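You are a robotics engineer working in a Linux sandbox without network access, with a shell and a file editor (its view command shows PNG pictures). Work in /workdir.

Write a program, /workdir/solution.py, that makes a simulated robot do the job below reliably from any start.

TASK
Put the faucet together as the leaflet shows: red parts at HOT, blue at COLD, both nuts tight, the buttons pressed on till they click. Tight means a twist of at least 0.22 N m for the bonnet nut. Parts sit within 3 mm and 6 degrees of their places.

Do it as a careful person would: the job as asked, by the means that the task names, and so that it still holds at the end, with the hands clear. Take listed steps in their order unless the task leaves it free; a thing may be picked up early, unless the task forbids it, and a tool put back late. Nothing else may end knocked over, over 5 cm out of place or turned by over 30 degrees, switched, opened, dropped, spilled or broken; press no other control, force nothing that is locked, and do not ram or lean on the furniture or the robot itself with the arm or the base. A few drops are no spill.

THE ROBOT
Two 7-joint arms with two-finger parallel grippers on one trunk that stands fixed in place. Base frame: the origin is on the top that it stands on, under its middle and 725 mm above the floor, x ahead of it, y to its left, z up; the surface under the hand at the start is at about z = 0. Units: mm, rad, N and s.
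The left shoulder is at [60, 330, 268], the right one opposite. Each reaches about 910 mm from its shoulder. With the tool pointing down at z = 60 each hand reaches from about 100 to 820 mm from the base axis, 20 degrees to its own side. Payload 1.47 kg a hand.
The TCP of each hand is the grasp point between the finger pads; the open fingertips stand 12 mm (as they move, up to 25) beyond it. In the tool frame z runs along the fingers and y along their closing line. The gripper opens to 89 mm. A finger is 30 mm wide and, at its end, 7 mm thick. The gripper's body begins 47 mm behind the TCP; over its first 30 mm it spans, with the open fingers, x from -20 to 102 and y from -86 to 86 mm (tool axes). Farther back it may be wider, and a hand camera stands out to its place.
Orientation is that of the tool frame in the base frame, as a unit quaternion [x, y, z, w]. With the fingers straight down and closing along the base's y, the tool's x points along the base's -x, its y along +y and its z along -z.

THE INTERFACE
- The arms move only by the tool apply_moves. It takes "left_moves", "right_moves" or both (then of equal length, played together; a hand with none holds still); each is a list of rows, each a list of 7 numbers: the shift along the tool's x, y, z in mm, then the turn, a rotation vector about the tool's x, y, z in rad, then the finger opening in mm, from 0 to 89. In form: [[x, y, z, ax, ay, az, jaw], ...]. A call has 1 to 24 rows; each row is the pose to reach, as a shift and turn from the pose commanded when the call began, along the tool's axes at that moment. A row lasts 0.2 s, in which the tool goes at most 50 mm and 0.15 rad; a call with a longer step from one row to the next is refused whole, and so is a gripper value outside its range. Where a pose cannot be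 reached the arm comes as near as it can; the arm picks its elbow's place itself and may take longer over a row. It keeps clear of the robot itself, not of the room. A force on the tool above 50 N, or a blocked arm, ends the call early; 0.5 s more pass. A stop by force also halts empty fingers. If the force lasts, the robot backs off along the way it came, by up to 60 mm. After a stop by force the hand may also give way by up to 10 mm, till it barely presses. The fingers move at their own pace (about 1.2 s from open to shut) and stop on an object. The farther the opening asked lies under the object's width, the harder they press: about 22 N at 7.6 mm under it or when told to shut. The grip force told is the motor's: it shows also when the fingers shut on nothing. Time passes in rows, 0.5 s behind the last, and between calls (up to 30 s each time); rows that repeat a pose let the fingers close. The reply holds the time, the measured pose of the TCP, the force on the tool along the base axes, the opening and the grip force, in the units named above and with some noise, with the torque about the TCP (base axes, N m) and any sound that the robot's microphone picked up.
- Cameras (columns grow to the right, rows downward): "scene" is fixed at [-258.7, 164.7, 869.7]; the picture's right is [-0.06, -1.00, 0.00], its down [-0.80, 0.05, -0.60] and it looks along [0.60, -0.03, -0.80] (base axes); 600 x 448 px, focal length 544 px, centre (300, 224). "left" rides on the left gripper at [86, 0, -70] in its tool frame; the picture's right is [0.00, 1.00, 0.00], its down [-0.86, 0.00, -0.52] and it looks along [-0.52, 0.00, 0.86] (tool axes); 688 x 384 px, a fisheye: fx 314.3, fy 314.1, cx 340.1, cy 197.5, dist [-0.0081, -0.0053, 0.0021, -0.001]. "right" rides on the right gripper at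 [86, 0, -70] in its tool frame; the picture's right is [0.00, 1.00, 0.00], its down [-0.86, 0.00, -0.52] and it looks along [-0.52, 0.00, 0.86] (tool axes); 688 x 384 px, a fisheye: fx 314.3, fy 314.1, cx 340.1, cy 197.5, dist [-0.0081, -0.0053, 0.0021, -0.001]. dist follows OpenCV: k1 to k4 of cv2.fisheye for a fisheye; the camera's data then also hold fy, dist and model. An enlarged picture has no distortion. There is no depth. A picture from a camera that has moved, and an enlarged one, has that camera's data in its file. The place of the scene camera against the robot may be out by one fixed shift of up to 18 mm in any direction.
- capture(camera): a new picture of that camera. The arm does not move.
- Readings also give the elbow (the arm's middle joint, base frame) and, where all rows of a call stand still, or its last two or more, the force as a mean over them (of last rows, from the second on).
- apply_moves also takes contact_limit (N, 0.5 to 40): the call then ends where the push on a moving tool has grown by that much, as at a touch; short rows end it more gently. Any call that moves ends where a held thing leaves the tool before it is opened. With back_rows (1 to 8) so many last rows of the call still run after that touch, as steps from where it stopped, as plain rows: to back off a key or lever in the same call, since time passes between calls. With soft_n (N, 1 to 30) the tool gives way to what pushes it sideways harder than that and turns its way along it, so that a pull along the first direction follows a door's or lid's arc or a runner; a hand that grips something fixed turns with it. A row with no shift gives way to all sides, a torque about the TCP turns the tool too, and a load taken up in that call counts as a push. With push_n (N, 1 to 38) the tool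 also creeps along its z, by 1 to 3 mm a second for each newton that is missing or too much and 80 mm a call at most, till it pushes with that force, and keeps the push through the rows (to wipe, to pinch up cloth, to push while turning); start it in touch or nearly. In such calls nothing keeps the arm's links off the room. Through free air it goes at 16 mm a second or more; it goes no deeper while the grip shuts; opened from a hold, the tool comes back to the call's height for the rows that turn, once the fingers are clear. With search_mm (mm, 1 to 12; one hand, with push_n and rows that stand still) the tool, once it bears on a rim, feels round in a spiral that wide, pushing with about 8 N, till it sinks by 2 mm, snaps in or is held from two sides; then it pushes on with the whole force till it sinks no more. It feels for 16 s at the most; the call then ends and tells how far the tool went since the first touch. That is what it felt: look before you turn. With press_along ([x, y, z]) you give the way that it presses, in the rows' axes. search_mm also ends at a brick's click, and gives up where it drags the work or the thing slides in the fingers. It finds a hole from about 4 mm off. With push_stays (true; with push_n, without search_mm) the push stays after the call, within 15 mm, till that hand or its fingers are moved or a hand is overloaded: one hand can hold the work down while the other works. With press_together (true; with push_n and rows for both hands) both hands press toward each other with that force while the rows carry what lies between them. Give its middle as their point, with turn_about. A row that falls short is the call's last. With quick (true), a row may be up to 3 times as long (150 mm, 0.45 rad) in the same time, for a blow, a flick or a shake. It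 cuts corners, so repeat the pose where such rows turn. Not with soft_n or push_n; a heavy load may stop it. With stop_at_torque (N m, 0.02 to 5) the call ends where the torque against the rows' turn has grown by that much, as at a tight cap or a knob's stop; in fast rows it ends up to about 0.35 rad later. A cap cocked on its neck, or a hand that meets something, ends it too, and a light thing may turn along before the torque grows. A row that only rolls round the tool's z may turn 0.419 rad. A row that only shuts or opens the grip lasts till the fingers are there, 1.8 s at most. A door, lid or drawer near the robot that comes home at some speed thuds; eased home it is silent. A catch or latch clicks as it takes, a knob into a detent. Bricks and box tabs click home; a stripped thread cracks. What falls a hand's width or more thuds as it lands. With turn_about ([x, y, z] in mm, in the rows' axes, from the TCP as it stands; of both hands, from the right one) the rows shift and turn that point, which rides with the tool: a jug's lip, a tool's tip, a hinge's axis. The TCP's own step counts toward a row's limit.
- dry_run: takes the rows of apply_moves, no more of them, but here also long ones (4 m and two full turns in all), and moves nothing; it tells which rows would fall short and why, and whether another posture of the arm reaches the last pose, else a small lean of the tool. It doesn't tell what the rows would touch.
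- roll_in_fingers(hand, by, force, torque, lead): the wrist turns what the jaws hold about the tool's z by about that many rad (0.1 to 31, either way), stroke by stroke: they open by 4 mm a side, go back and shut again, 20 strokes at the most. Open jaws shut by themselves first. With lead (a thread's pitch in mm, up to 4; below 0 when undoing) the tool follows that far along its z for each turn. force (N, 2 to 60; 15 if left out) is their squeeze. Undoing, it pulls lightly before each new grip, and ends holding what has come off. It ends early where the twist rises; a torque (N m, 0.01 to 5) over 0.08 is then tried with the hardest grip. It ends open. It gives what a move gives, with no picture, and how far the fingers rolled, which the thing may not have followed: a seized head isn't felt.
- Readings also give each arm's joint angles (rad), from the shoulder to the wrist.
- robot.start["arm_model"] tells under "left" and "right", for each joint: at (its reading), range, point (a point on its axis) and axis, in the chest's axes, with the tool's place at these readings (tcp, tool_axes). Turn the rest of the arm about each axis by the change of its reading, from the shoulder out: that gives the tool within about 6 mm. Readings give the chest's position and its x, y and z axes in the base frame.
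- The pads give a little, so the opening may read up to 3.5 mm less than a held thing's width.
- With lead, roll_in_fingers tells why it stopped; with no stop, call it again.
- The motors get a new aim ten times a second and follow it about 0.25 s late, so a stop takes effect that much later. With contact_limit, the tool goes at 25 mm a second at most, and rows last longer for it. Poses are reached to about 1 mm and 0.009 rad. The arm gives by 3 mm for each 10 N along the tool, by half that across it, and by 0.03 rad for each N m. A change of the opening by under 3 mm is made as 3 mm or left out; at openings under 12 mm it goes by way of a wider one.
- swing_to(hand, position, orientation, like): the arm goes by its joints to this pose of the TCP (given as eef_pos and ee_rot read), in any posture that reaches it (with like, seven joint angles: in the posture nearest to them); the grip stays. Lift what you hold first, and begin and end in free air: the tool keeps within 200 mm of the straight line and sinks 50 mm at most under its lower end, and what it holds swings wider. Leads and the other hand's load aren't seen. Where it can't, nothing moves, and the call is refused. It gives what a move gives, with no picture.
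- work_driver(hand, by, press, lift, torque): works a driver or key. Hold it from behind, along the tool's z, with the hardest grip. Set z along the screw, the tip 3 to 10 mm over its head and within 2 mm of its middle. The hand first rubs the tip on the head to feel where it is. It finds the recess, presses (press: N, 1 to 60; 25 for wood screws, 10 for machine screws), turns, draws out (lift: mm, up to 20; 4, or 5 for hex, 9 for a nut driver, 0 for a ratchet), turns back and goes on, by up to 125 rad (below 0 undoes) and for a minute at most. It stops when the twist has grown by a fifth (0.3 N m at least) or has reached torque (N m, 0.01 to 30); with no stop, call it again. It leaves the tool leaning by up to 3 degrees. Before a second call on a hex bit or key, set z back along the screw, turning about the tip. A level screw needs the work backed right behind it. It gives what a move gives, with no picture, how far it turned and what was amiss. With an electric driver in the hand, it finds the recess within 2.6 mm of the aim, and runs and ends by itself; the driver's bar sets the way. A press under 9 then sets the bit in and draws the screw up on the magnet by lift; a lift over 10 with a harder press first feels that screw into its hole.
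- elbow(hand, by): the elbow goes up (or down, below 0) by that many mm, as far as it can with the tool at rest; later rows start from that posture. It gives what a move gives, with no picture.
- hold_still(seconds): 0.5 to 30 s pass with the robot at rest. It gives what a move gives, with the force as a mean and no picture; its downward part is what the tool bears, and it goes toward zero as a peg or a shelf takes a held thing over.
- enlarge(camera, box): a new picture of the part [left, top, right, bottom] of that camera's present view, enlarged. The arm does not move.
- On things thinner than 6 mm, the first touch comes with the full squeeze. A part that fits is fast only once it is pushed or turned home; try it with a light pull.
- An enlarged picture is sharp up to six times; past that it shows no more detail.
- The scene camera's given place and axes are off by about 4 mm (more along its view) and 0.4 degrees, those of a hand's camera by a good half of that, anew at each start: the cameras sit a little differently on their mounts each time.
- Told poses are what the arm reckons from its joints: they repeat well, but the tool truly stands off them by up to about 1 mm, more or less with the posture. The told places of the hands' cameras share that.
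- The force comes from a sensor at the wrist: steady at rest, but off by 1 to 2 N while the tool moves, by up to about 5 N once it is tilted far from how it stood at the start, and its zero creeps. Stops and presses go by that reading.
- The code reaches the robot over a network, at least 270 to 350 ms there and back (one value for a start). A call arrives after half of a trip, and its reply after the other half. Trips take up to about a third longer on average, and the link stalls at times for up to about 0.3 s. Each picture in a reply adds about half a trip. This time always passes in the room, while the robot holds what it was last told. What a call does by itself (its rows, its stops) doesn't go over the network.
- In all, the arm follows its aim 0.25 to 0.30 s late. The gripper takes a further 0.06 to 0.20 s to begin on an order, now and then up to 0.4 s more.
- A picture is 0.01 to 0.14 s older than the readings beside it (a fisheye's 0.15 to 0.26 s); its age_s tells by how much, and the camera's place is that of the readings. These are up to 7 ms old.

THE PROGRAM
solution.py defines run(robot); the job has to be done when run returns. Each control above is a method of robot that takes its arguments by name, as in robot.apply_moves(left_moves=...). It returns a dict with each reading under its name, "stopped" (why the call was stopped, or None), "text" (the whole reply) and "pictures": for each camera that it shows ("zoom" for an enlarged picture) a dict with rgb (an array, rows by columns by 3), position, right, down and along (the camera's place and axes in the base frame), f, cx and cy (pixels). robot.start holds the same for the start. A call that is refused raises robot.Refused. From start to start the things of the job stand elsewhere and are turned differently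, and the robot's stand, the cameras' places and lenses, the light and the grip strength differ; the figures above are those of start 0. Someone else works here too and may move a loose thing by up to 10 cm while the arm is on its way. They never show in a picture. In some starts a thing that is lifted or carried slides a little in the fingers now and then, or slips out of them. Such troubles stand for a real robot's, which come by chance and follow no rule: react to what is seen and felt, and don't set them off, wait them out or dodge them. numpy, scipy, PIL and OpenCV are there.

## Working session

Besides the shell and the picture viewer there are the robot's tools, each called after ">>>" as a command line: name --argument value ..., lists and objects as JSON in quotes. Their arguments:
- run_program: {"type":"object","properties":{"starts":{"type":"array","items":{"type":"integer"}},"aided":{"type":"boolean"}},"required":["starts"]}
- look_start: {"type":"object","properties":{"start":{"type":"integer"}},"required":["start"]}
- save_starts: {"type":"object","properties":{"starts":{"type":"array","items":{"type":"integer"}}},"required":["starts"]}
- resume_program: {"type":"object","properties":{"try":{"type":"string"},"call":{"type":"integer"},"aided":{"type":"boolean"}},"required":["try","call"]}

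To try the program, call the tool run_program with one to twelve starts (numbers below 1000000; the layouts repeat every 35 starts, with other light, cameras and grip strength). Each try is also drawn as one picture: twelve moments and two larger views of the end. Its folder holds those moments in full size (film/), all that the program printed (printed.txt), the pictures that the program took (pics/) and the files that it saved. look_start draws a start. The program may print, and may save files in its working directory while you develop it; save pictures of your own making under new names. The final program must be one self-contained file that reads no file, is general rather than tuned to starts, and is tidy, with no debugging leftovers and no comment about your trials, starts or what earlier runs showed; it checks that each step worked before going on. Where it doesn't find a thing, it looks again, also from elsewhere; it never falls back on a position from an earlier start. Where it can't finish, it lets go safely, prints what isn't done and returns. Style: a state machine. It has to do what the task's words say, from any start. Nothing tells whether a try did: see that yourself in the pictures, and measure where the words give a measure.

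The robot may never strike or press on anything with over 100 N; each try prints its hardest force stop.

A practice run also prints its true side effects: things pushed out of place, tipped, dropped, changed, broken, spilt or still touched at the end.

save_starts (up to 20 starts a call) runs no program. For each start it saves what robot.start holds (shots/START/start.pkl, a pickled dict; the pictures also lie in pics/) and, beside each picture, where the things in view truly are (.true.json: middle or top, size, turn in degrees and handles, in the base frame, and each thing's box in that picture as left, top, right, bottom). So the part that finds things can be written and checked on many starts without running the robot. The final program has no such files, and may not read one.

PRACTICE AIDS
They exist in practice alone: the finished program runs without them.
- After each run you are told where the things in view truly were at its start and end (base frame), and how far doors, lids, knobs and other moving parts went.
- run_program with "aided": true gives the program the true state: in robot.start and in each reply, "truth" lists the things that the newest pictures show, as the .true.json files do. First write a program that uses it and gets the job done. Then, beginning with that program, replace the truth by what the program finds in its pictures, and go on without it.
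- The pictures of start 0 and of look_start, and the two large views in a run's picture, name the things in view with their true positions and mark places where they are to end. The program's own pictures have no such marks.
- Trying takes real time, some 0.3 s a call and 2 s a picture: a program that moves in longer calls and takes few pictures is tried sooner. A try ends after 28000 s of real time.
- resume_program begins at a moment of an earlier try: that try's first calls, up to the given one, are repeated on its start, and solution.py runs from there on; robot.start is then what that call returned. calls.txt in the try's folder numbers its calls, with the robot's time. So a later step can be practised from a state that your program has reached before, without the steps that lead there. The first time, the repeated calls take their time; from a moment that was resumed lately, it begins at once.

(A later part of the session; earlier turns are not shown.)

>>> run_program --starts '[1,3,4,5,6,7,8,9,10,11,12,13]' --aided true

```text
start 1: the program ran to its end; ended at 641 s after 258 calls; force stops 0; side effects: none; picture: runs/013_start1/film.png
truly, at the start (base frame, mm): red cartridge middle [261.0, 140.0, 34.0], turned 116.0 degrees; cross handle middle [92.0, 66.0, 12.0], turned -136.0 degrees; blue cartridge middle [555.0, 72.0, 34.0], turned -99.0 degrees; cross handle middle [113.0, -85.0, 12.0], turned -32.0 degrees; pop-up rod middle [479.0, 304.0, 45.0], turned -157.0 degrees; bonnet nut middle [217.0, 92.0, 7.0], turned 6.0 degrees; red index button middle [367.0, -60.0, 6.0], turned -32.0 degrees; bonnet nut middle [219.0, -73.0, 7.0], turned -28.0 degrees; blue index button middle [332.0, -195.0, 6.0], turned 98.0 degrees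; drilled block middle [468.0, 332.0, 20.0], turned -157.0 degrees; leaflet middle [642.0, -61.0, 133.0], turned -140.0 degrees
truly, at the end (base frame, mm): red cartridge middle [411.0, 85.0, 91.0], turned 46.0 degrees; cross handle middle [339.0, 13.0, 108.0], turned -135.0 degrees; blue cartridge middle [339.0, 13.0, 91.0], turned -135.0 degrees; cross handle middle [411.0, 85.0, 108.0], turned 45.0 degrees; pop-up rod middle [386.0, 37.0, 96.0], turned -112.0 degrees; bonnet nut middle [339.0, 13.0, 79.0], turned -99.0 degrees; red index button middle [411.0, 85.0, 126.0], turned -136.0 degrees; bonnet nut middle [411.0, 85.0, 79.0], turned -71.0 degrees; blue index button middle [339.0, 13.0, 126.0], turned -136.0 degrees; chrome polish bottle middle [247.0, -530.0, 85.0], turned -135.0 degrees
Setback: the nut lies otherwise than it seemed.
The faucet is put together.

start 3: the program ran to its end; ended at 776 s after 368 calls; force stops 0; side effects: none; picture: runs/013_start3/film.png
truly, at the start (base frame, mm): red cartridge middle [313.0, -178.0, 34.0], turned -109.0 degrees; cross handle middle [777.0, -217.0, 12.0], turned -109.0 degrees; blue cartridge middle [180.0, 146.0, 34.0], turned -161.0 degrees; cross handle middle [319.0, -285.0, 12.0], turned 180.0 degrees; pop-up rod middle [263.0, 31.0, 45.0], turned -28.0 degrees; bonnet nut middle [477.0, -394.0, 7.0], turned -142.0 degrees; red index button middle [619.0, -217.0, 6.0], turned -60.0 degrees; bonnet nut middle [646.0, -390.0, 7.0], turned 60.0 degrees; blue index button middle [518.0, -419.0, 6.0], turned -135.0 degrees; leaflet middle [609.0, 32.0, 133.0], turned -55.0 degrees; drilled block middle [249.0, 4.0, 20.0], turned -28.0 degrees
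truly, at the end (base frame, mm): red cartridge middle [409.0, -84.0, 91.0], turned 135.0 degrees; cross handle middle [618.0, -339.0, 28.0], turned 25.0 degrees; blue cartridge middle [482.0, -156.0, 91.0], turned 135.0 degrees; cross handle middle [409.0, -84.0, 108.0], turned 135.0 degrees; pop-up rod middle [263.0, 31.0, 45.0], turned -28.0 degrees; bonnet nut middle [482.0, -156.0, 79.0], turned 156.0 degrees; red index button middle [619.0, -217.0, 6.0], turned -60.0 degrees; bonnet nut middle [409.0, -84.0, 79.0], turned -5.0 degrees; blue index button middle [518.0, -419.0, 6.0], turned -135.0 degrees; faucet grease jar middle [304.0, 445.0, 20.0], turned -45.0 degrees
Setback: the blue cartridge needs another grip.
Setback: the nut is no longer where it was.
Setback: the handle left the fingers.
Setback: the handle is no longer where it was.
Setback: the handle is no longer where it was.
Setback: the handle is no longer where it was.
Setback: the handle is no longer where it was.
Setback: the handle is no longer where it was.
Setback: the handle is no longer where it was.
Setback: the handle is no longer where it was.
Setback: the handle is no longer where it was.
Setback: the handle is no longer where it was.
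Setback: the handle is no longer where it was.
Setback: the handle is no longer where it was.
Setback: the handle is no longer where it was.
Setback: the handle is no longer where it was.
Not done: handle at COLD, red button at HOT, blue button at COLD, rod at the middle

start 4: the program ran to its end; ended at 678 s after 270 calls; force stops 0; side effects: none; picture: runs/013_start4/film.png
truly, at the start (base frame, mm): red cartridge middle [383.0, 114.0, 34.0], turned -18.0 degrees; cross handle middle [325.0, -295.0, 12.0], turned 53.0 degrees; blue cartridge middle [416.0, 24.0, 34.0], turned 149.0 degrees; cross handle middle [567.0, -269.0, 12.0], turned -89.0 degrees; pop-up rod middle [190.0, -46.0, 45.0], turned -40.0 degrees; bonnet nut middle [333.0, -466.0, 7.0], turned 160.0 degrees; red index button middle [644.0, -319.0, 6.0], turned 65.0 degrees; bonnet nut middle [502.0, -482.0, 7.0], turned 98.0 degrees; blue index button middle [639.0, -236.0, 6.0], turned 120.0 degrees; leaflet middle [644.0, 14.0, 133.0], turned -47.0 degrees; drilled block middle [171.0, -69.0, 20.0], turned -40.0 degrees
truly, at the end (base frame, mm): red cartridge middle [374.0, -120.0, 91.0], turned -45.0 degrees; cross handle middle [447.0, -192.0, 108.0], turned 135.0 degrees; blue cartridge middle [447.0, -192.0, 91.0], turned 136.0 degrees; cross handle middle [374.0, -119.0, 108.0], turned -135.0 degrees; pop-up rod middle [422.0, -143.0, 96.0], turned -145.0 degrees; bonnet nut middle [446.0, -192.0, 79.0], turned 130.0 degrees; red index button middle [374.0, -120.0, 126.0], turned 136.0 degrees; bonnet nut middle [374.0, -120.0, 79.0], turned 52.0 degrees; blue index button middle [447.0, -192.0, 126.0], turned -46.0 degrees; faucet grease jar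 middle [269.0, 410.0, 20.0], turned -45.0 degrees
Setback: the blue cartridge at COLD sits 3.8 mm high.
Setback: the fingers didn't close on the blue button.
The faucet is put together.

start 5: the program ran to its end; ended at 419 s after 297 calls; force stops 0; side effects: none; picture: runs/013_start5/film.png
truly, at the start (base frame, mm): red cartridge middle [244.0, -172.0, 34.0], turned 78.0 degrees; cross handle middle [315.0, -259.0, 12.0], turned -120.0 degrees; blue cartridge middle [214.0, -217.0, 34.0], turned 49.0 degrees; cross handle middle [287.0, -359.0, 12.0], turned 107.0 degrees; pop-up rod middle [195.0, 60.0, 45.0], turned -60.0 degrees; bonnet nut middle [437.0, -307.0, 7.0], turned -119.0 degrees; red index button middle [551.0, -265.0, 6.0], turned -151.0 degrees; bonnet nut middle [343.0, -476.0, 7.0], turned 89.0 degrees; blue index button middle [595.0, -334.0, 6.0], turned 9.0 degrees; leaflet middle [621.0, 43.0, 133.0], turned -47.0 degrees; drilled block middle [170.0, 45.0, 20.0], turned -60.0 degrees
truly, at the end (base frame, mm): red cartridge middle [339.0, -84.0, 91.0], turned -45.0 degrees; cross handle middle [315.0, -259.0, 12.0], turned -120.0 degrees; blue cartridge middle [154.0, -228.0, 16.0], turned 65.0 degrees; cross handle middle [287.0, -359.0, 12.0], turned 107.0 degrees; pop-up rod middle [195.0, 60.0, 45.0], turned -60.0 degrees; bonnet nut middle [437.0, -307.0, 7.0], turned -119.0 degrees; red index button middle [551.0, -265.0, 6.0], turned -151.0 degrees; bonnet nut middle [343.0, -476.0, 7.0], turned 89.0 degrees; blue index button middle [595.0, -334.0, 6.0], turned 9.0 degrees
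Setback: the blue cartridge left the fingers.
Setback: there is no clear way for the right arm.
Setback: there is no clear way for the right arm.
Setback: there is no clear way for the right arm.
Setback: there is no clear way for the right arm.
Setback: there is no clear way for the right arm.
Setback: there is no clear way for the right arm.
Setback: there is no clear way for the right arm.
Setback: there is no clear way for the right arm.
Setback: there is no clear way for the right arm.
Setback: there is no clear way for the right arm.
Setback: there is no clear way for the right arm.
Setback: there is no clear way for the right arm.
Setback: there is no clear way for the right arm.
Not done: blue cartridge at COLD, nut at HOT, nut at COLD, handle at HOT, handle at COLD, red button at HOT, blue button at COLD, rod at the middle

start 6: the program crashed; ended at 672 s after 281 calls; force stops 0; side effects: none; picture: runs/013_start6/film.png
truly, at the start (base frame, mm): red cartridge middle [169.0, -165.0, 34.0], turned 174.0 degrees; cross handle middle [318.0, -350.0, 12.0], turned 90.0 degrees; blue cartridge middle [363.0, -2.0, 34.0], turned 171.0 degrees; cross handle middle [601.0, -259.0, 12.0], turned 156.0 degrees; pop-up rod middle [165.0, 80.0, 45.0], turned -26.0 degrees; bonnet nut middle [220.0, -237.0, 7.0], turned 61.0 degrees; red index button middle [428.0, -121.0, 6.0], turned -171.0 degrees; bonnet nut middle [415.0, -316.0, 7.0], turned -68.0 degrees; blue index button middle [462.0, -435.0, 6.0], turned 97.0 degrees; leaflet middle [612.0, -18.0, 133.0], turned -45.0 degrees
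truly, at the end (base frame, mm): red cartridge middle [303.0, -119.0, 91.0], turned 135.0 degrees; cross handle middle [376.0, -192.0, 108.0], turned 135.0 degrees; blue cartridge middle [376.0, -192.0, 91.0], turned 135.0 degrees; cross handle middle [303.0, -119.0, 108.0], turned 135.0 degrees; pop-up rod middle [435.0, -285.0, 5.0], turned 147.0 degrees; bonnet nut middle [303.0, -120.0, 79.0], turned 119.0 degrees; red index button middle [303.0, -119.0, 126.0], turned 135.0 degrees; bonnet nut middle [375.0, -192.0, 79.0], turned -71.0 degrees; blue index button middle [376.0, -192.0, 126.0], turned -46.0 degrees; leaflet middle [612.0, -18.0, 133.0], turned -45.0 degrees; drilled block middle [152.0, 53.0, 20.0], turned -26.0 degrees
Setback: the nut lies otherwise than it seemed.
Setback: the nut lies otherwise than it seemed.
Setback: the nut lies otherwise than it seemed.
Setback: the nut lies otherwise than it seemed.
Setback: the fingers didn't close on the nut.
Setback: there is no way to grip the nut.
Setback: the rod at the middle isn't there.
Traceback (most recent call last):
  File "solution.py", line 2018, in run
    state = state()
  File "solution.py", line 1685, in search
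    if not self.look_round(lambda: any(map(self.step.takes, bench.loose)), hint, 200, 10):
           ~~~~~~~~~~~~~~~^^^^^^^^^^^^^^^^^^^^^^^^^^^^^^^^^^^^^^^^^^^^^^^^^^^^^^^^^^^^^^^
  File "solution.py", line 1942, in look_round
    take_stock(bench, arm, look, [other.foot() for other in self.arms])
    ~~~~~~~~~~^^^^^^^^^^^^^^^^^^^^^^^^^^^^^^^^^^^^^^^^^^^^^^^^^^^^^^^^^
  File "solution.py", line 1608, in take_stock
    part = identify(bench, arm, look.view, pixel, kinds) if area < 2400 else None
           ~~~~~~~~^^^^^^^^^^^^^^^^^^^^^^^^^^^^^^^^^^^^^
  File "solution.py", line 1597, in identify
    match = locate(part, view, hidden, place, 40 if long else 25)
  File "solution.py", line 1572, in locate
    rests = part.looks.rests[part.looks is ROD.shape and part.level <= BOARD_TOP:]
            ~~~~~~~~~~~~~~~~^^^^^^^^^^^^^^^^^^^^^^^^^^^^^^^^^^^^^^^^^^^^^^^^^^^^^^
TypeError: slice indices must be integers or None or have an __index__ method

start 7: the program ran to its end; ended at 636 s after 237 calls; force stops 0; side effects: none; picture: runs/013_start7/film.png
truly, at the start (base frame, mm): red cartridge middle [231.0, 123.0, 34.0], turned -41.0 degrees; cross handle middle [230.0, -88.0, 12.0], turned 161.0 degrees; blue cartridge middle [383.0, -109.0, 34.0], turned 88.0 degrees; cross handle middle [288.0, -324.0, 12.0], turned -13.0 degrees; pop-up rod middle [530.0, 219.0, 45.0], turned -126.0 degrees; bonnet nut middle [128.0, 43.0, 7.0], turned 6.0 degrees; red index button middle [230.0, -203.0, 6.0], turned 113.0 degrees; bonnet nut middle [64.0, 82.0, 7.0], turned -41.0 degrees; blue index button middle [204.0, 6.0, 6.0], turned 1.0 degrees; drilled block middle [505.0, 237.0, 20.0], turned -126.0 degrees; leaflet middle [661.0, -62.0,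 133.0], turned -128.0 degrees
truly, at the end (base frame, mm): red cartridge middle [411.0, 86.0, 91.0], turned -135.0 degrees; cross handle middle [411.0, 86.0, 108.0], turned -45.0 degrees; blue cartridge middle [339.0, 14.0, 91.0], turned -135.0 degrees; cross handle middle [339.0, 14.0, 108.0], turned 45.0 degrees; pop-up rod middle [387.0, 37.0, 96.0], turned -114.0 degrees; bonnet nut middle [411.0, 85.0, 79.0], turned -37.0 degrees; red index button middle [411.0, 86.0, 126.0], turned -135.0 degrees; bonnet nut middle [339.0, 13.0, 79.0], turned 113.0 degrees; blue index button middle [339.0, 14.0, 126.0], turned -135.0 degrees; chrome polish bottle middle [247.0, -530.0, 85.0], turned -135.0 degrees
The faucet is put together.

start 8: the program ran to its end; ended at 155 s after 106 calls; force stops 0; side effects: none; picture: runs/013_start8/film.png
truly, at the start (base frame, mm): red cartridge middle [419.0, 410.0, 34.0], turned -144.0 degrees; cross handle middle [385.0, 288.0, 12.0], turned 103.0 degrees; blue cartridge middle [654.0, 426.0, 34.0], turned 154.0 degrees; cross handle middle [209.0, -169.0, 12.0], turned 134.0 degrees; pop-up rod middle [626.0, 257.0, 45.0], turned -130.0 degrees; bonnet nut middle [327.0, 165.0, 7.0], turned 11.0 degrees; red index button middle [374.0, -35.0, 6.0], turned 130.0 degrees; bonnet nut middle [290.0, 14.0, 7.0], turned 106.0 degrees; blue index button middle [248.0, -62.0, 6.0], turned 74.0 degrees; drilled block middle [603.0, 277.0, 20.0], turned -130.0 degrees; leaflet middle [675.0, 3.0, 133.0], turned -139.0 degrees
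truly, at the end (base frame, mm): red cartridge middle [419.0, 410.0, 34.0], turned -144.0 degrees; cross handle middle [385.0, 288.0, 12.0], turned 103.0 degrees; blue cartridge middle [654.0, 426.0, 34.0], turned 154.0 degrees; cross handle middle [209.0, -169.0, 12.0], turned 134.0 degrees; pop-up rod middle [626.0, 257.0, 45.0], turned -130.0 degrees; bonnet nut middle [319.0, 174.0, 7.0], turned 14.0 degrees; red index button middle [374.0, -35.0, 6.0], turned 130.0 degrees; bonnet nut middle [290.0, 14.0, 7.0], turned 106.0 degrees; blue index button middle [248.0, -62.0, 6.0], turned 74.0 degrees; chrome polish bottle middle [318.0, -460.0, 85.0], turned -135.0 degrees
Setback: there is no place to set the nut down.
Setback: there is no place to set the nut down.
Setback: there is no place to set the nut down.
Setback: there is no place to set the nut down.
Setback: there is no place to set the nut down.
Setback: there is no place to set the nut down.
Setback: there is no place to set the nut down.
Setback: there is no place to set the nut down.
Setback: there is no place to set the nut down.
Setback: there is no place to set the nut down.
Setback: there is no place to set the nut down.
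Setback: there is no place to set the nut down.
Setback: there is no place to set the nut down.
Setback: there is no place to set the nut down.
Not done: red cartridge at HOT, blue cartridge at COLD, nut at HOT, nut at COLD, handle at HOT, handle at COLD, red button at HOT, blue button at COLD, rod at the middle

start 9: the program ran to its end; ended at 633 s after 259 calls; force stops 0; side effects: none; picture: runs/013_start9/film.png
truly, at the start (base frame, mm): red cartridge middle [482.0, 366.0, 34.0], turned 74.0 degrees; cross handle middle [446.0, -60.0, 12.0], turned 109.0 degrees; blue cartridge middle [593.0, 333.0, 34.0], turned -108.0 degrees; cross handle middle [117.0, -75.0, 12.0], turned -97.0 degrees; pop-up rod middle [546.0, 219.0, 45.0], turned -133.0 degrees; bonnet nut middle [263.0, 121.0, 7.0], turned -51.0 degrees; red index button middle [234.0, -63.0, 6.0], turned -152.0 degrees; bonnet nut middle [135.0, 19.0, 7.0], turned 113.0 degrees; blue index button middle [211.0, -96.0, 6.0], turned -64.0 degrees; drilled block middle [524.0, 239.0, 20.0], turned -133.0 degrees; leaflet middle [586.0, -137.0, 133.0], turned -136.0 degrees
truly, at the end (base frame, mm): red cartridge middle [411.0, 85.0, 91.0], turned 46.0 degrees; cross handle middle [339.0, 14.0, 108.0], turned 135.0 degrees; blue cartridge middle [339.0, 13.0, 91.0], turned -135.0 degrees; cross handle middle [411.0, 85.0, 108.0], turned -45.0 degrees; pop-up rod middle [386.0, 38.0, 96.0], turned 107.0 degrees; bonnet nut middle [339.0, 13.0, 79.0], turned -157.0 degrees; red index button middle [411.0, 85.0, 126.0], turned -135.0 degrees; bonnet nut middle [411.0, 85.0, 79.0], turned 171.0 degrees; blue index button middle [339.0, 13.0, 126.0], turned -134.0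 degrees; leaflet middle [586.0, -137.0, 133.0], turned -136.0 degrees; chrome polish bottle middle [247.0, -530.0, 85.0], turned -135.0 degrees
The faucet is put together.

start 10: the program ran to its end; ended at 277 s after 182 calls; force stops 0; side effects: none; picture: runs/013_start10/film.png
truly, at the start (base frame, mm): red cartridge middle [205.0, -259.0, 34.0], turned 104.0 degrees; cross handle middle [524.0, -82.0, 12.0], turned 152.0 degrees; blue cartridge middle [318.0, -52.0, 34.0], turned 80.0 degrees; cross handle middle [295.0, -308.0, 12.0], turned 54.0 degrees; pop-up rod middle [209.0, 30.0, 45.0], turned -66.0 degrees; bonnet nut middle [502.0, -318.0, 7.0], turned -161.0 degrees; red index button middle [582.0, -198.0, 6.0], turned -33.0 degrees; bonnet nut middle [608.0, -398.0, 7.0], turned -85.0 degrees; blue index button middle [680.0, -385.0, 6.0], turned 137.0 degrees; drilled block middle [181.0, 18.0, 20.0], turned -66.0 degrees; leaflet middle [615.0, 49.0, 133.0], turned -48.0 degrees
truly, at the end (base frame, mm): red cartridge middle [374.0, -120.0, 91.0], turned 135.0 degrees; cross handle middle [524.0, -82.0, 12.0], turned 152.0 degrees; blue cartridge middle [318.0, -52.0, 34.0], turned 80.0 degrees; cross handle middle [295.0, -308.0, 12.0], turned 54.0 degrees; pop-up rod middle [209.0, 30.0, 45.0], turned -66.0 degrees; bonnet nut middle [502.0, -318.0, 7.0], turned -161.0 degrees; red index button middle [582.0, -198.0, 6.0], turned -33.0 degrees; bonnet nut middle [608.0, -398.0, 7.0], turned -85.0 degrees; blue index button middle [680.0, -385.0, 6.0], turned 137.0 degrees
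Setback: the blue cartridge is no longer where it was.
Setback: the blue cartridge is no longer where it was.
Setback: the blue cartridge is no longer where it was.
Setback: the blue cartridge is no longer where it was.
Setback: the blue cartridge is no longer where it was.
Setback: the blue cartridge is no longer where it was.
Setback: the blue cartridge is no longer where it was.
Setback: the blue cartridge is no longer where it was.
Setback: the blue cartridge is no longer where it was.
Setback: the blue cartridge is no longer where it was.
Setback: the blue cartridge is no longer where it was.
Setback: the blue cartridge is no longer where it was.
Setback: the blue cartridge is no longer where it was.
Setback: the blue cartridge is no longer where it was.
Not done: blue cartridge at COLD, nut at HOT, nut at COLD, handle at HOT, handle at COLD, red button at HOT, blue button at COLD, rod at the middle

start 11: the program ran to its end; ended at 604 s after 242 calls; force stops 0; side effects: none; picture: runs/013_start11/film.png
truly, at the start (base frame, mm): red cartridge middle [298.0, 291.0, 34.0], turned -12.0 degrees; cross handle middle [438.0, -33.0, 12.0], turned -128.0 degrees; blue cartridge middle [217.0, 134.0, 34.0], turned 13.0 degrees; cross handle middle [155.0, 18.0, 12.0], turned 73.0 degrees; pop-up rod middle [558.0, 210.0, 45.0], turned -160.0 degrees; bonnet nut middle [200.0, -55.0, 7.0], turned -141.0 degrees; red index button middle [317.0, -128.0, 6.0], turned -113.0 degrees; bonnet nut middle [135.0, -192.0, 7.0], turned -37.0 degrees; blue index button middle [283.0, -174.0, 6.0], turned 59.0 degrees; leaflet middle [657.0, -63.0, 133.0], turned -137.0 degrees; drilled block middle [548.0, 238.0, 20.0], turned -160.0 degrees
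truly, at the end (base frame, mm): red cartridge middle [411.0, 85.0, 91.0], turned 45.0 degrees; cross handle middle [340.0, 13.0, 108.0], turned -135.0 degrees; blue cartridge middle [339.0, 13.0, 91.0], turned 45.0 degrees; cross handle middle [411.0, 85.0, 108.0], turned 135.0 degrees; pop-up rod middle [387.0, 38.0, 96.0], turned -100.0 degrees; bonnet nut middle [411.0, 85.0, 79.0], turned -40.0 degrees; red index button middle [411.0, 85.0, 126.0], turned -134.0 degrees; bonnet nut middle [339.0, 13.0, 79.0], turned -131.0 degrees; blue index button middle [339.0, 13.0, 126.0], turned -136.0 degrees; chrome polish bottle middle [247.0, -530.0, 85.0], turned -135.0 degrees
The faucet is put together.

start 12: the simulator could not run this start; take another

start 13: the simulator could not run this start; take another
```

```bash
cd /workdir/dev; python3 summ.py '013_start[1479]' '013_start11' | cut -c1-200 | head -70
```

```text
== 013_start1  641.2 
   59.6 calib res 0.59 8
   71.1 pick red cartridge at HOT | gripped 0.52 [-0.01 -0.28 -0.  ]
   301.3 pick nut at COLD | SETBACK the nut lies otherwise than it seemed
   317.9 insert nut at COLD | carried [0.   0.27 0.78] [ 0.   -1.03  0.  ]
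   575.9 insert blue button at COLD | carried [-0.   -0.78 -0.85] [-0.   3.6  0. ]
   581.8 insert blue button at COLD | excess 4.05
   584.6 insert blue button at COLD | excess after search -0.26
   617.5 insert rod at the middle | carried [-0.   -0.17 -0.65] [-0.   -1.06 -0.  ]
   felt -0.40 -0.40 -0.23 -0.13 -0.51 -0.63 -0.40 -0.30 0.40 | turned ["turned None | ['fingers rolled: 19.024']", ': 0.017', "turned None | ['fingers rolled: 18.326']", ': 0.716']
== 013_start11  603.9 
   3.7 stranger [ 222.9  -650.47   40.  ] 2025.35
   41.2 calib res 0.74 8
   59.8 calib res 0.77 8
   62.5 calib res 0.99 10
   84.3 insert red cartridge at HOT | carried [-0.    0.21 -0.84] [-0.   -0.96 -0.  ]
   161.3 insert nut at HOT | carried [-1.87  0.56 -0.  ] [0. 0. 0.]
   285.6 insert nut at COLD | carried [ 0.   -1.18  0.17] [ 0.   -0.82 -0.  ]
   416.3 insert handle at HOT | carried [-1.83  0.73 -0.  ] [0.   0.   0.22]
   456.3 insert handle at COLD | carried [ 0.    0.4  -1.13] [-0.    1.13  0.19]
   537.5 insert blue button at COLD | carried [-2.6  -0.51  0.  ] [0. 0. 0.]
   felt 0.40 0.40 0.76 0.56 0.39 0.39 0.20 0.40 0.60 | turned [': 18.85', "turned None | ['fingers rolled: 16.755']", ': 2.443']
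== 013_start4  678.0 
   4.1 stranger [270.23 414.86  40.  ] 3405.01
   4.1 stranger [268.65 403.07  40.  ] 2960.54
   38.6 calib res 0.92 8
   130.0 insert blue cartridge at COLD | excess 22.90
   133.4 insert blue cartridge at COLD | excess after search 4.32
   137.6 check blue cartridge at COLD | off 4.4 TRUTH expected [ 446.2  -191.53   90.7 ] yaw 135.2 [('blue cartridge', [447.0, -191.0, 95.0], -135.0, 0)]
   146.1 check blue cartridge at COLD | SETBACK the blue cartridge at COLD sits 3.8 mm high
   509.8 insert handle at COLD | excess 2.80
   517.5 insert handle at COLD | excess after search 0.10
   585.8 pick blue button at COLD | SETBACK the fingers didn't close on the blue button
   654.4 insert rod at the middle | carried [ 0.   -0.54 -0.76] [ 0.   -1.24  0.  ]
   felt -0.50 3.80 -0.30 -0.44 -0.16 -0.72 -0.53 -0.50 -0.50 -0.10 | turned ["turned None | ['fingers rolled: 17.104']", ': 1.868', "turned None | ['fingers rolled: 17.279']", ': 1.885']
== 013_start7  635.8 
   59.8 calib res 0.69 8
   302.2 insert nut at COLD | carried [-1.93 -0.33 -0.  ] [0. 0. 0.]
   432.0 insert handle at HOT | carried [0.01 0.43 1.42] [-0.   -0.38 -0.45]
   438.3 insert handle at HOT | excess 25.38
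   447.2 insert handle at HOT | excess after search -1.11
   525.8 insert red button at HOT | carried [0.01 0.83 0.98] [ 0.    0.84 -0.  ]
   569.6 insert blue button at COLD | off 2.6 TRUTH expected [339.18  13.56 191.99] yaw 134.9 [('blue cartridge', [339.0, 14.0, 91.0], -135.0, 0), ('cross handle', [339.0, 14.0, 108.0], 45.0, 0), ('bo
   569.6 insert blue button at COLD | carried [0.01 0.05 1.96] [-0.    0.36  0.  ]
   576.8 insert blue button at COLD | excess -1.86
   611.1 insert rod at the middle | carried [ 0.   -1.23  0.26] [-0.   -1.39  0.  ]
   felt -0.10 -0.10 0.07 -0.23 -0.51 -0.32 -0.50 -0.60 -0.20 | turned ["turned None | ['fingers rolled: 19.024']", ': 0.175', "turned None | ['fingers rolled: 16.93']", 'd: 1.92']
== 013_start9  632.9 
   8.8 stranger [ 223.2  -640.06   40.  ] 1870.92
   50.7 calib res 0.64 8
   53.4 calib res 0.69 10
   71.6 calib res 1.04 8
   576.0 insert blue button at COLD | excess 2.40
   578.8 insert blue button at COLD | excess after search -1.10
   felt -0.50 -0.20 -0.33 -0.33 -0.71 -0.51 -0.80 -0.70 -0.30 | turned [' 18.832', "turned None | ['fingers rolled: 18.326']", ': 0.698']
```

```bash
cd /workdir/dev; python3 summ.py '013_start[3568]' '013_start10' | cut -c1-260 | awk '{k=substr($0,10,70)} k!=p{print} {p=k}' | head -70
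```

```text
== 013_start10  277.2 
   3.8 stranger [268.76 409.22  40.  ] 3421.95
   3.8 stranger [270.97 402.    40.  ] 3118.89
   92.7 insert red cartridge at HOT | carried [ 0.   -0.84  0.93] [-0.   -0.24 -0.  ]
   99.6 insert red cartridge at HOT | excess 20.37
   103.4 insert red cartridge at HOT | excess after search -1.23
   120.8 pick blue cartridge at COLD | SETBACK the blue cartridge is no longer where it was
   felt -0.20 | turned []
== 013_start3  775.5 
   8.8 stranger [303.27 443.54  40.  ] 3323.73
   8.8 stranger [301.38 447.61  40.  ] 3087.50
   42.1 calib res 0.91 8
   60.2 calib res 0.5 7
   100.9 insert red cartridge at HOT | excess 4.50
   118.3 insert red cartridge at HOT | excess after search 5.08
   139.3 pick blue cartridge at COLD | SETBACK the blue cartridge needs another grip
   169.9 insert blue cartridge at COLD | excess 21.93
   188.7 insert blue cartridge at COLD | excess after search 0.34
   209.0 pick nut at HOT | SETBACK the nut is no longer where it was
   234.1 insert nut at HOT | excess 2.10
   251.5 insert nut at HOT | excess after search -0.09
   510.8 insert handle at HOT | excess 27.70
   515.0 insert handle at HOT | excess after search 0.50
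   549.9 set_down handle at COLD | stopped (right hand): the held thing left the tool; the commanded pose is now the measured one ['heard: thud']
   549.9 set_down handle at COLD | SETBACK the handle left the fingers
   572.1 set_down handle at COLD | off 2.7 TRUTH expected [ 734.23 -224.53  199.96] yaw 174.7 [('cross handle', [734.0, -227.0, 199.0], 85.0, 180)]
   591.9 pick handle at COLD | SETBACK the handle is no longer where it was
   felt 1.20 1.10 1.46 1.36 1.09 | turned ["turned None | ['fingers rolled: 16.93']", ': 1.902', "turned None | ['fingers rolled: 17.279']", ': 1.902']
== 013_start5  418.6 
   8.7 stranger [231.18 441.69  40.  ] 3383.36
   8.7 stranger [236.53 439.3   40.  ] 2998.49
   127.7 pick blue cartridge at COLD | stopped in row 5 (left hand): the held thing left the tool; the commanded pose is now the measured one ['heard: thud']
   127.7 pick blue cartridge at COLD | SETBACK the blue cartridge left the fingers
   151.6 search blue cartridge at COLD | SETBACK there is no clear way for the right arm
   felt -0.20 | turned []
== 013_start6  671.0 
   8.8 stranger [199.97 405.45  40.  ] 3346.86
   8.8 stranger [192.92 406.22  40.  ] 3124.31
   64.9 calib res 0.58 8
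   101.4 insert red cartridge at HOT | excess 16.80
   110.3 insert red cartridge at HOT | excess after search 0.49
   168.4 pick nut at HOT | SETBACK the nut lies otherwise than it seemed
   299.7 pick nut at COLD | SETBACK the nut lies otherwise than it seemed
   321.7 pick nut at COLD | SETBACK the fingers didn't close on the nut
   330.3 choose nut at COLD | SETBACK there is no way to grip the nut
   566.6 insert red button at HOT | excess 2.90
   568.8 insert red button at HOT | excess after search -0.90
   643.9 insert rod at the middle | off 8.6 TRUTH expected [ 347.86 -140.82  220.68] yaw -135.0 [('pop-up rod', [351.0, -144.0, 228.0], -146.0, 0)]
   643.9 insert rod at the middle | carried [ 0.03 -0.17  7.53] [ 0.   -7.33  0.  ]
   654.5 insert rod at the middle | excess -4.95
   657.5 check rod at the middle | off 99.0 TRUTH expected [ 351.08 -143.86   96.  ] yaw -75.0 []
   666.8 check rod at the middle | SETBACK the rod at the middle isn't there
   felt -0.40 -0.30 -0.14 -0.34 -0.41 -0.53 -0.30 -0.30 None | turned ['d: 18.5', "turned None | ['fingers rolled: 17.279']", ': 2.042']
== 013_start8  155.2 
   48.4 calib res 0.78 8
   118.4 set_down red cartridge at HOT | steady 0.47 [1.58 0.36 0.  ]
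   118.4 set_down red cartridge at HOT | off 3.8 TRUTH expected [322.47 171.12 191.79] yaw 44.8 [('bonnet nut', [320.0, 173.0, 194.0], 17.0, 24)]
   118.4 set_down red cartridge at HOT | carried [ 0.48 -0.17  3.38] [ 0.   31.13  0.  ]
   118.4 set_down red cartridge at HOT | SETBACK there is no place to set the nut down
   121.5 set_down red cartridge at HOT | off 3.6 TRUTH expected [322.54 171.39 204.15] yaw 44.8 [('bonnet nut', [321.0, 173.0, 207.0], 17.0, 24)]
   121.5 set_down red cartridge at HOT | carried [-0.06  0.25 -0.46] [0.   1.07 0.  ]
   121.5 set_down red cartridge at HOT | SETBACK there is no place to set the nut down
   121.5 set_down red cartridge at HOT | off 3.6 TRUTH expected [322.51 171.47 204.14] yaw 44.8 [('bonnet nut', [321.0, 173.0, 207.0], 17.0, 24)]
   121.5 set_down red cartridge at HOT | SETBACK there is no place to set the nut down
   121.5 set_down red cartridge at HOT | steady 0.63 [0.05 0.   0.  ]
   121.5 set_down red cartridge at HOT | off 3.6 TRUTH expected [322.48 171.5  204.14] yaw 44.8 [('bonnet nut', [321.0, 173.0, 207.0], 17.0, 24)]
   121.5 set_down red cartridge at HOT | SETBACK there is no place to set the nut down
   121.5 set_down red cartridge at HOT | steady 0.63 [-0.02 -0.01 -0.  ]
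   121.5 set_down red cartridge at HOT | off 3.6 TRUTH expected [322.48 171.48 204.14] yaw 44.8 [('bonnet nut', [321.0, 173.0, 207.0], 17.0, 24)]
   121.5 set_down red cartridge at HOT | SETBACK there is no place to set the nut down
```

```bash
cd /workdir/runs; ls -d 013*; for d in 013*; do echo $d $(ls $d | tr '\n' ' ') $(ls $d/pics 2>/dev/null | wc -l) first $(stat -c %y $d/pics/$(ls $d/pics | head -1) 2>/dev/null | cut -c12-19) log $(stat -c %y $d/log.txt 2>/dev/null| cut -c9-19); done; ps aux --sort=-%cpu | head -5 | cut -c1-200; ls -la /tmp | head -30
```

```text
013_start1
013_start10
013_start11
013_start12
013_start13
013_start3
013_start4
013_start5
013_start6
013_start7
013_start8
013_start9
013_start1 calls.txt film film.png log.txt pics printed.txt solution.py zooms.pkl 162 first 00:00:00 log 26 20:11:56
013_start10 calls.txt film film.png log.txt pics printed.txt solution.py zooms.pkl 176 first 00:00:00 log 26 20:03:10
013_start11 calls.txt film film.png log.txt pics printed.txt solution.py zooms.pkl 150 first 00:00:00 log 26 20:10:48
013_start12 log.txt pics printed.txt solution.py zooms.pkl 38 first 00:00:00 log 27 03:41:50
013_start13 log.txt pics printed.txt solution.py zooms.pkl 196 first 00:00:00 log 27 03:42:14
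013_start3 calls.txt film film.png log.txt pics printed.txt solution.py zooms.pkl 312 first 00:00:00 log 26 20:15:38
013_start4 calls.txt film film.png log.txt pics printed.txt solution.py zooms.pkl 162 first 00:00:00 log 26 20:12:42
013_start5 calls.txt film film.png log.txt pics printed.txt solution.py zooms.pkl 84 first 00:00:00 log 26 20:06:14
013_start6 calls.txt film film.png log.txt pics printed.txt solution.py zooms.pkl 178 first 00:00:00 log 26 20:12:52
013_start7 calls.txt film film.png log.txt pics printed.txt solution.py zooms.pkl 146 first 00:00:00 log 26 20:11:26
013_start8 calls.txt film film.png log.txt pics printed.txt solution.py zooms.pkl 152 first 00:00:00 log 26 20:01:41
013_start9 calls.txt film film.png log.txt pics printed.txt solution.py zooms.pkl 172 first 00:00:00 log 26 20:11:54
USER       PID %CPU %MEM    VSZ   RSS TTY      STAT START   TIME COMMAND
agent     4605  3.8  0.0   6048  3388 ?        S    03:50   0:00 bash /dev/fd/3
root         1  3.3  0.3  65456 13324 ?        S<Ll Dec26  21:38 /process_api --firecracker-init --addr 0.0.0.0:2024 --max-ws-buffer-size 32768 --block-local-connections --log-vsock-port 5002 --contro
root      3853  0.7  0.0      0     0 ?        I    Dec26   3:45 [kdamond.0]
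total 213556
drwxrwxrwt  4 root  root       4096 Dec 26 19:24 .
drwxr-xr-x 22 root  root       4096 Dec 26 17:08 ..
-rw-r--r--  1 agent agent 218392544 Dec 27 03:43 .kept.list
-rw-r--r--  1 agent agent       497 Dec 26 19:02 a.txt
-rw-r--r--  1 agent agent         0 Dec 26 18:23 b.txt
drwx------  4 agent agent      4096 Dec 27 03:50 bash_jobs.1000
drwx--x--x  2 root  root       4096 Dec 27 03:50 bash_tool_ca5ea525-a8fe-47ae-9399-959684b314f9
-rw-r--r--  1 agent agent       466 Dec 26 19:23 d.py
-rw-r--r--  1 agent agent       924 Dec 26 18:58 d2.py
-rw-r--r--  1 agent agent     21433 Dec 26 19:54 devlog.txt
-rw-r--r--  1 agent agent    207449 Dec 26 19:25 dl2.txt
-rw-r--r--  1 agent agent      1110 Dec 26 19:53 p1.txt
-rw-r--r--  1 agent agent      1281 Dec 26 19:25 p2.txt
-rw-r--r--  1 agent agent       469 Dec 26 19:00 post.py
-rw-r--r--  1 agent agent       393 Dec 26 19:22 prof.py
-rw-r--r--  1 agent agent        84 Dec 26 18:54 q.py
```

```bash
cd /workdir/runs; for k in 12 13; do d=013_start$k; ls -la $d | head; echo; wc -l $d/log.txt; head -c 600 $d/printed.txt; tail -5 $d/printed.txt | cut -c1-200; tail -8 $d/log.txt | cut -c1-220; echo; done
```

```text
total 341416
drwxr-xr-x  4 agent agent      4096 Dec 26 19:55 .
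drwxr-xr-x 47 agent agent      4096 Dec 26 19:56 ..
drwxr-xr-x  2 agent agent  71790592 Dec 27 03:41 .link
-rw-r--r--  1 agent agent 222895675 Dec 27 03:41 log.txt
drwxr-xr-x  2 agent agent      4096 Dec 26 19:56 pics
-rw-r--r--  1 agent agent  54784176 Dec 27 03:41 printed.txt
-rw-r--r--  1 agent agent     99885 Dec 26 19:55 solution.py
-rw-r--r--  1 agent agent      3350 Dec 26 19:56 zooms.pkl

4980723 013_start12/log.txt
Setback: there is no clear way for the right arm.
Setback: there is no clear way for the right arm.
Setback: there is no clear way for the right arm.
Setback: there is no clear way for the right arm.
Setback: there is no clear way for the right arm.
Setback: there is no clear way for the right arm.
Setback: there is no clear way for the right arm.
Setback: there is no clear way for the right arm.
Setback: there is no clear way for the right arm.
Setback: there is no clear way for the right arm.
Setback: there is no clear way for the right arm.
Setback: there is no clear way for the right arm.
Setback: 99.8 is not a number from 0 to 89.
Setback: 99.8 is not a number from 0 to 89.
Setback: 99.8 is not a number from 0 to 89.
Setback: 99.8 is not a number from 0 to 89.
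Setback: 99.8 is not a number from 0 to 89.
 216.4 SETBACK 99.8 is not a number from 0 to 89
 216.4 STATE  red cartridge at HOT
 216.4 STATE give_up red cartridge at HOT
 216.4 move right [ 473.62 -257.27  460.  ] 99.80 {}
 216.4 SETBACK 99.8 is not a number from 0 to 89
 216.4 STATE  red cartridge at HOT
 216.4 STATE give_up red cartridge at HOT
 216.4 move right [ 473.62 -257.27  460.  ] 99.80 {}

total 336876
drwxr-xr-x  4 agent agent      4096 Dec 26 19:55 .
drwxr-xr-x 47 agent agent      4096 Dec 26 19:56 ..
drwxr-xr-x  2 agent agent  70815744 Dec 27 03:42 .link
-rw-r--r--  1 agent agent 219925247 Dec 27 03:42 log.txt
drwxr-xr-x  2 agent agent     12288 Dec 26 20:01 pics
-rw-r--r--  1 agent agent  54053327 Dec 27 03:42 printed.txt
-rw-r--r--  1 agent agent     99885 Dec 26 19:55 solution.py
-rw-r--r--  1 agent agent     17445 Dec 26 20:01 zooms.pkl

4914307 013_start13/log.txt
Setback: the blue cartridge left the fingers.
Setback: there is no way to grip the blue cartridge.
Setback: there is no way to grip the blue cartridge.
Setback: there is no way to grip the blue cartridge.
Setback: there is no way to grip the blue cartridge.
Setback: there is no way to grip the blue cartridge.
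Setback: there is no way to grip the blue cartridge.
Setback: there is no way to grip the blue cartridge.
Setback: there is no way to grip the blue cartridge.
Setback: there is no way to grip the blue cartridge.
Setback: there is no way to grip the blue cartridge.
Setback: there is no waySetback: 99.8 is not a number from 0 to 89.
Setback: 99.8 is not a number from 0 to 89.
Setback: 99.8 is not a number from 0 to 89.
Setback: 99.8 is not a number from 0 to 89.
Setback: 99.8 is not a number from 0 to 89.
 178.4 SETBACK 99.8 is not a number from 0 to 89
 178.4 STATE  blue cartridge at COLD
 178.4 STATE give_up blue cartridge at COLD
 178.4 move left [214.18 120.89 235.8 ] 99.80 {}
 178.4 SETBACK 99.8 is not a number from 0 to 89
 178.4 STATE  blue cartridge at COLD
 178.4 STATE give_up blue cartridge at COLD
 178.4 move left [214.18 120.89 235.8 ] 99.80 {}
```

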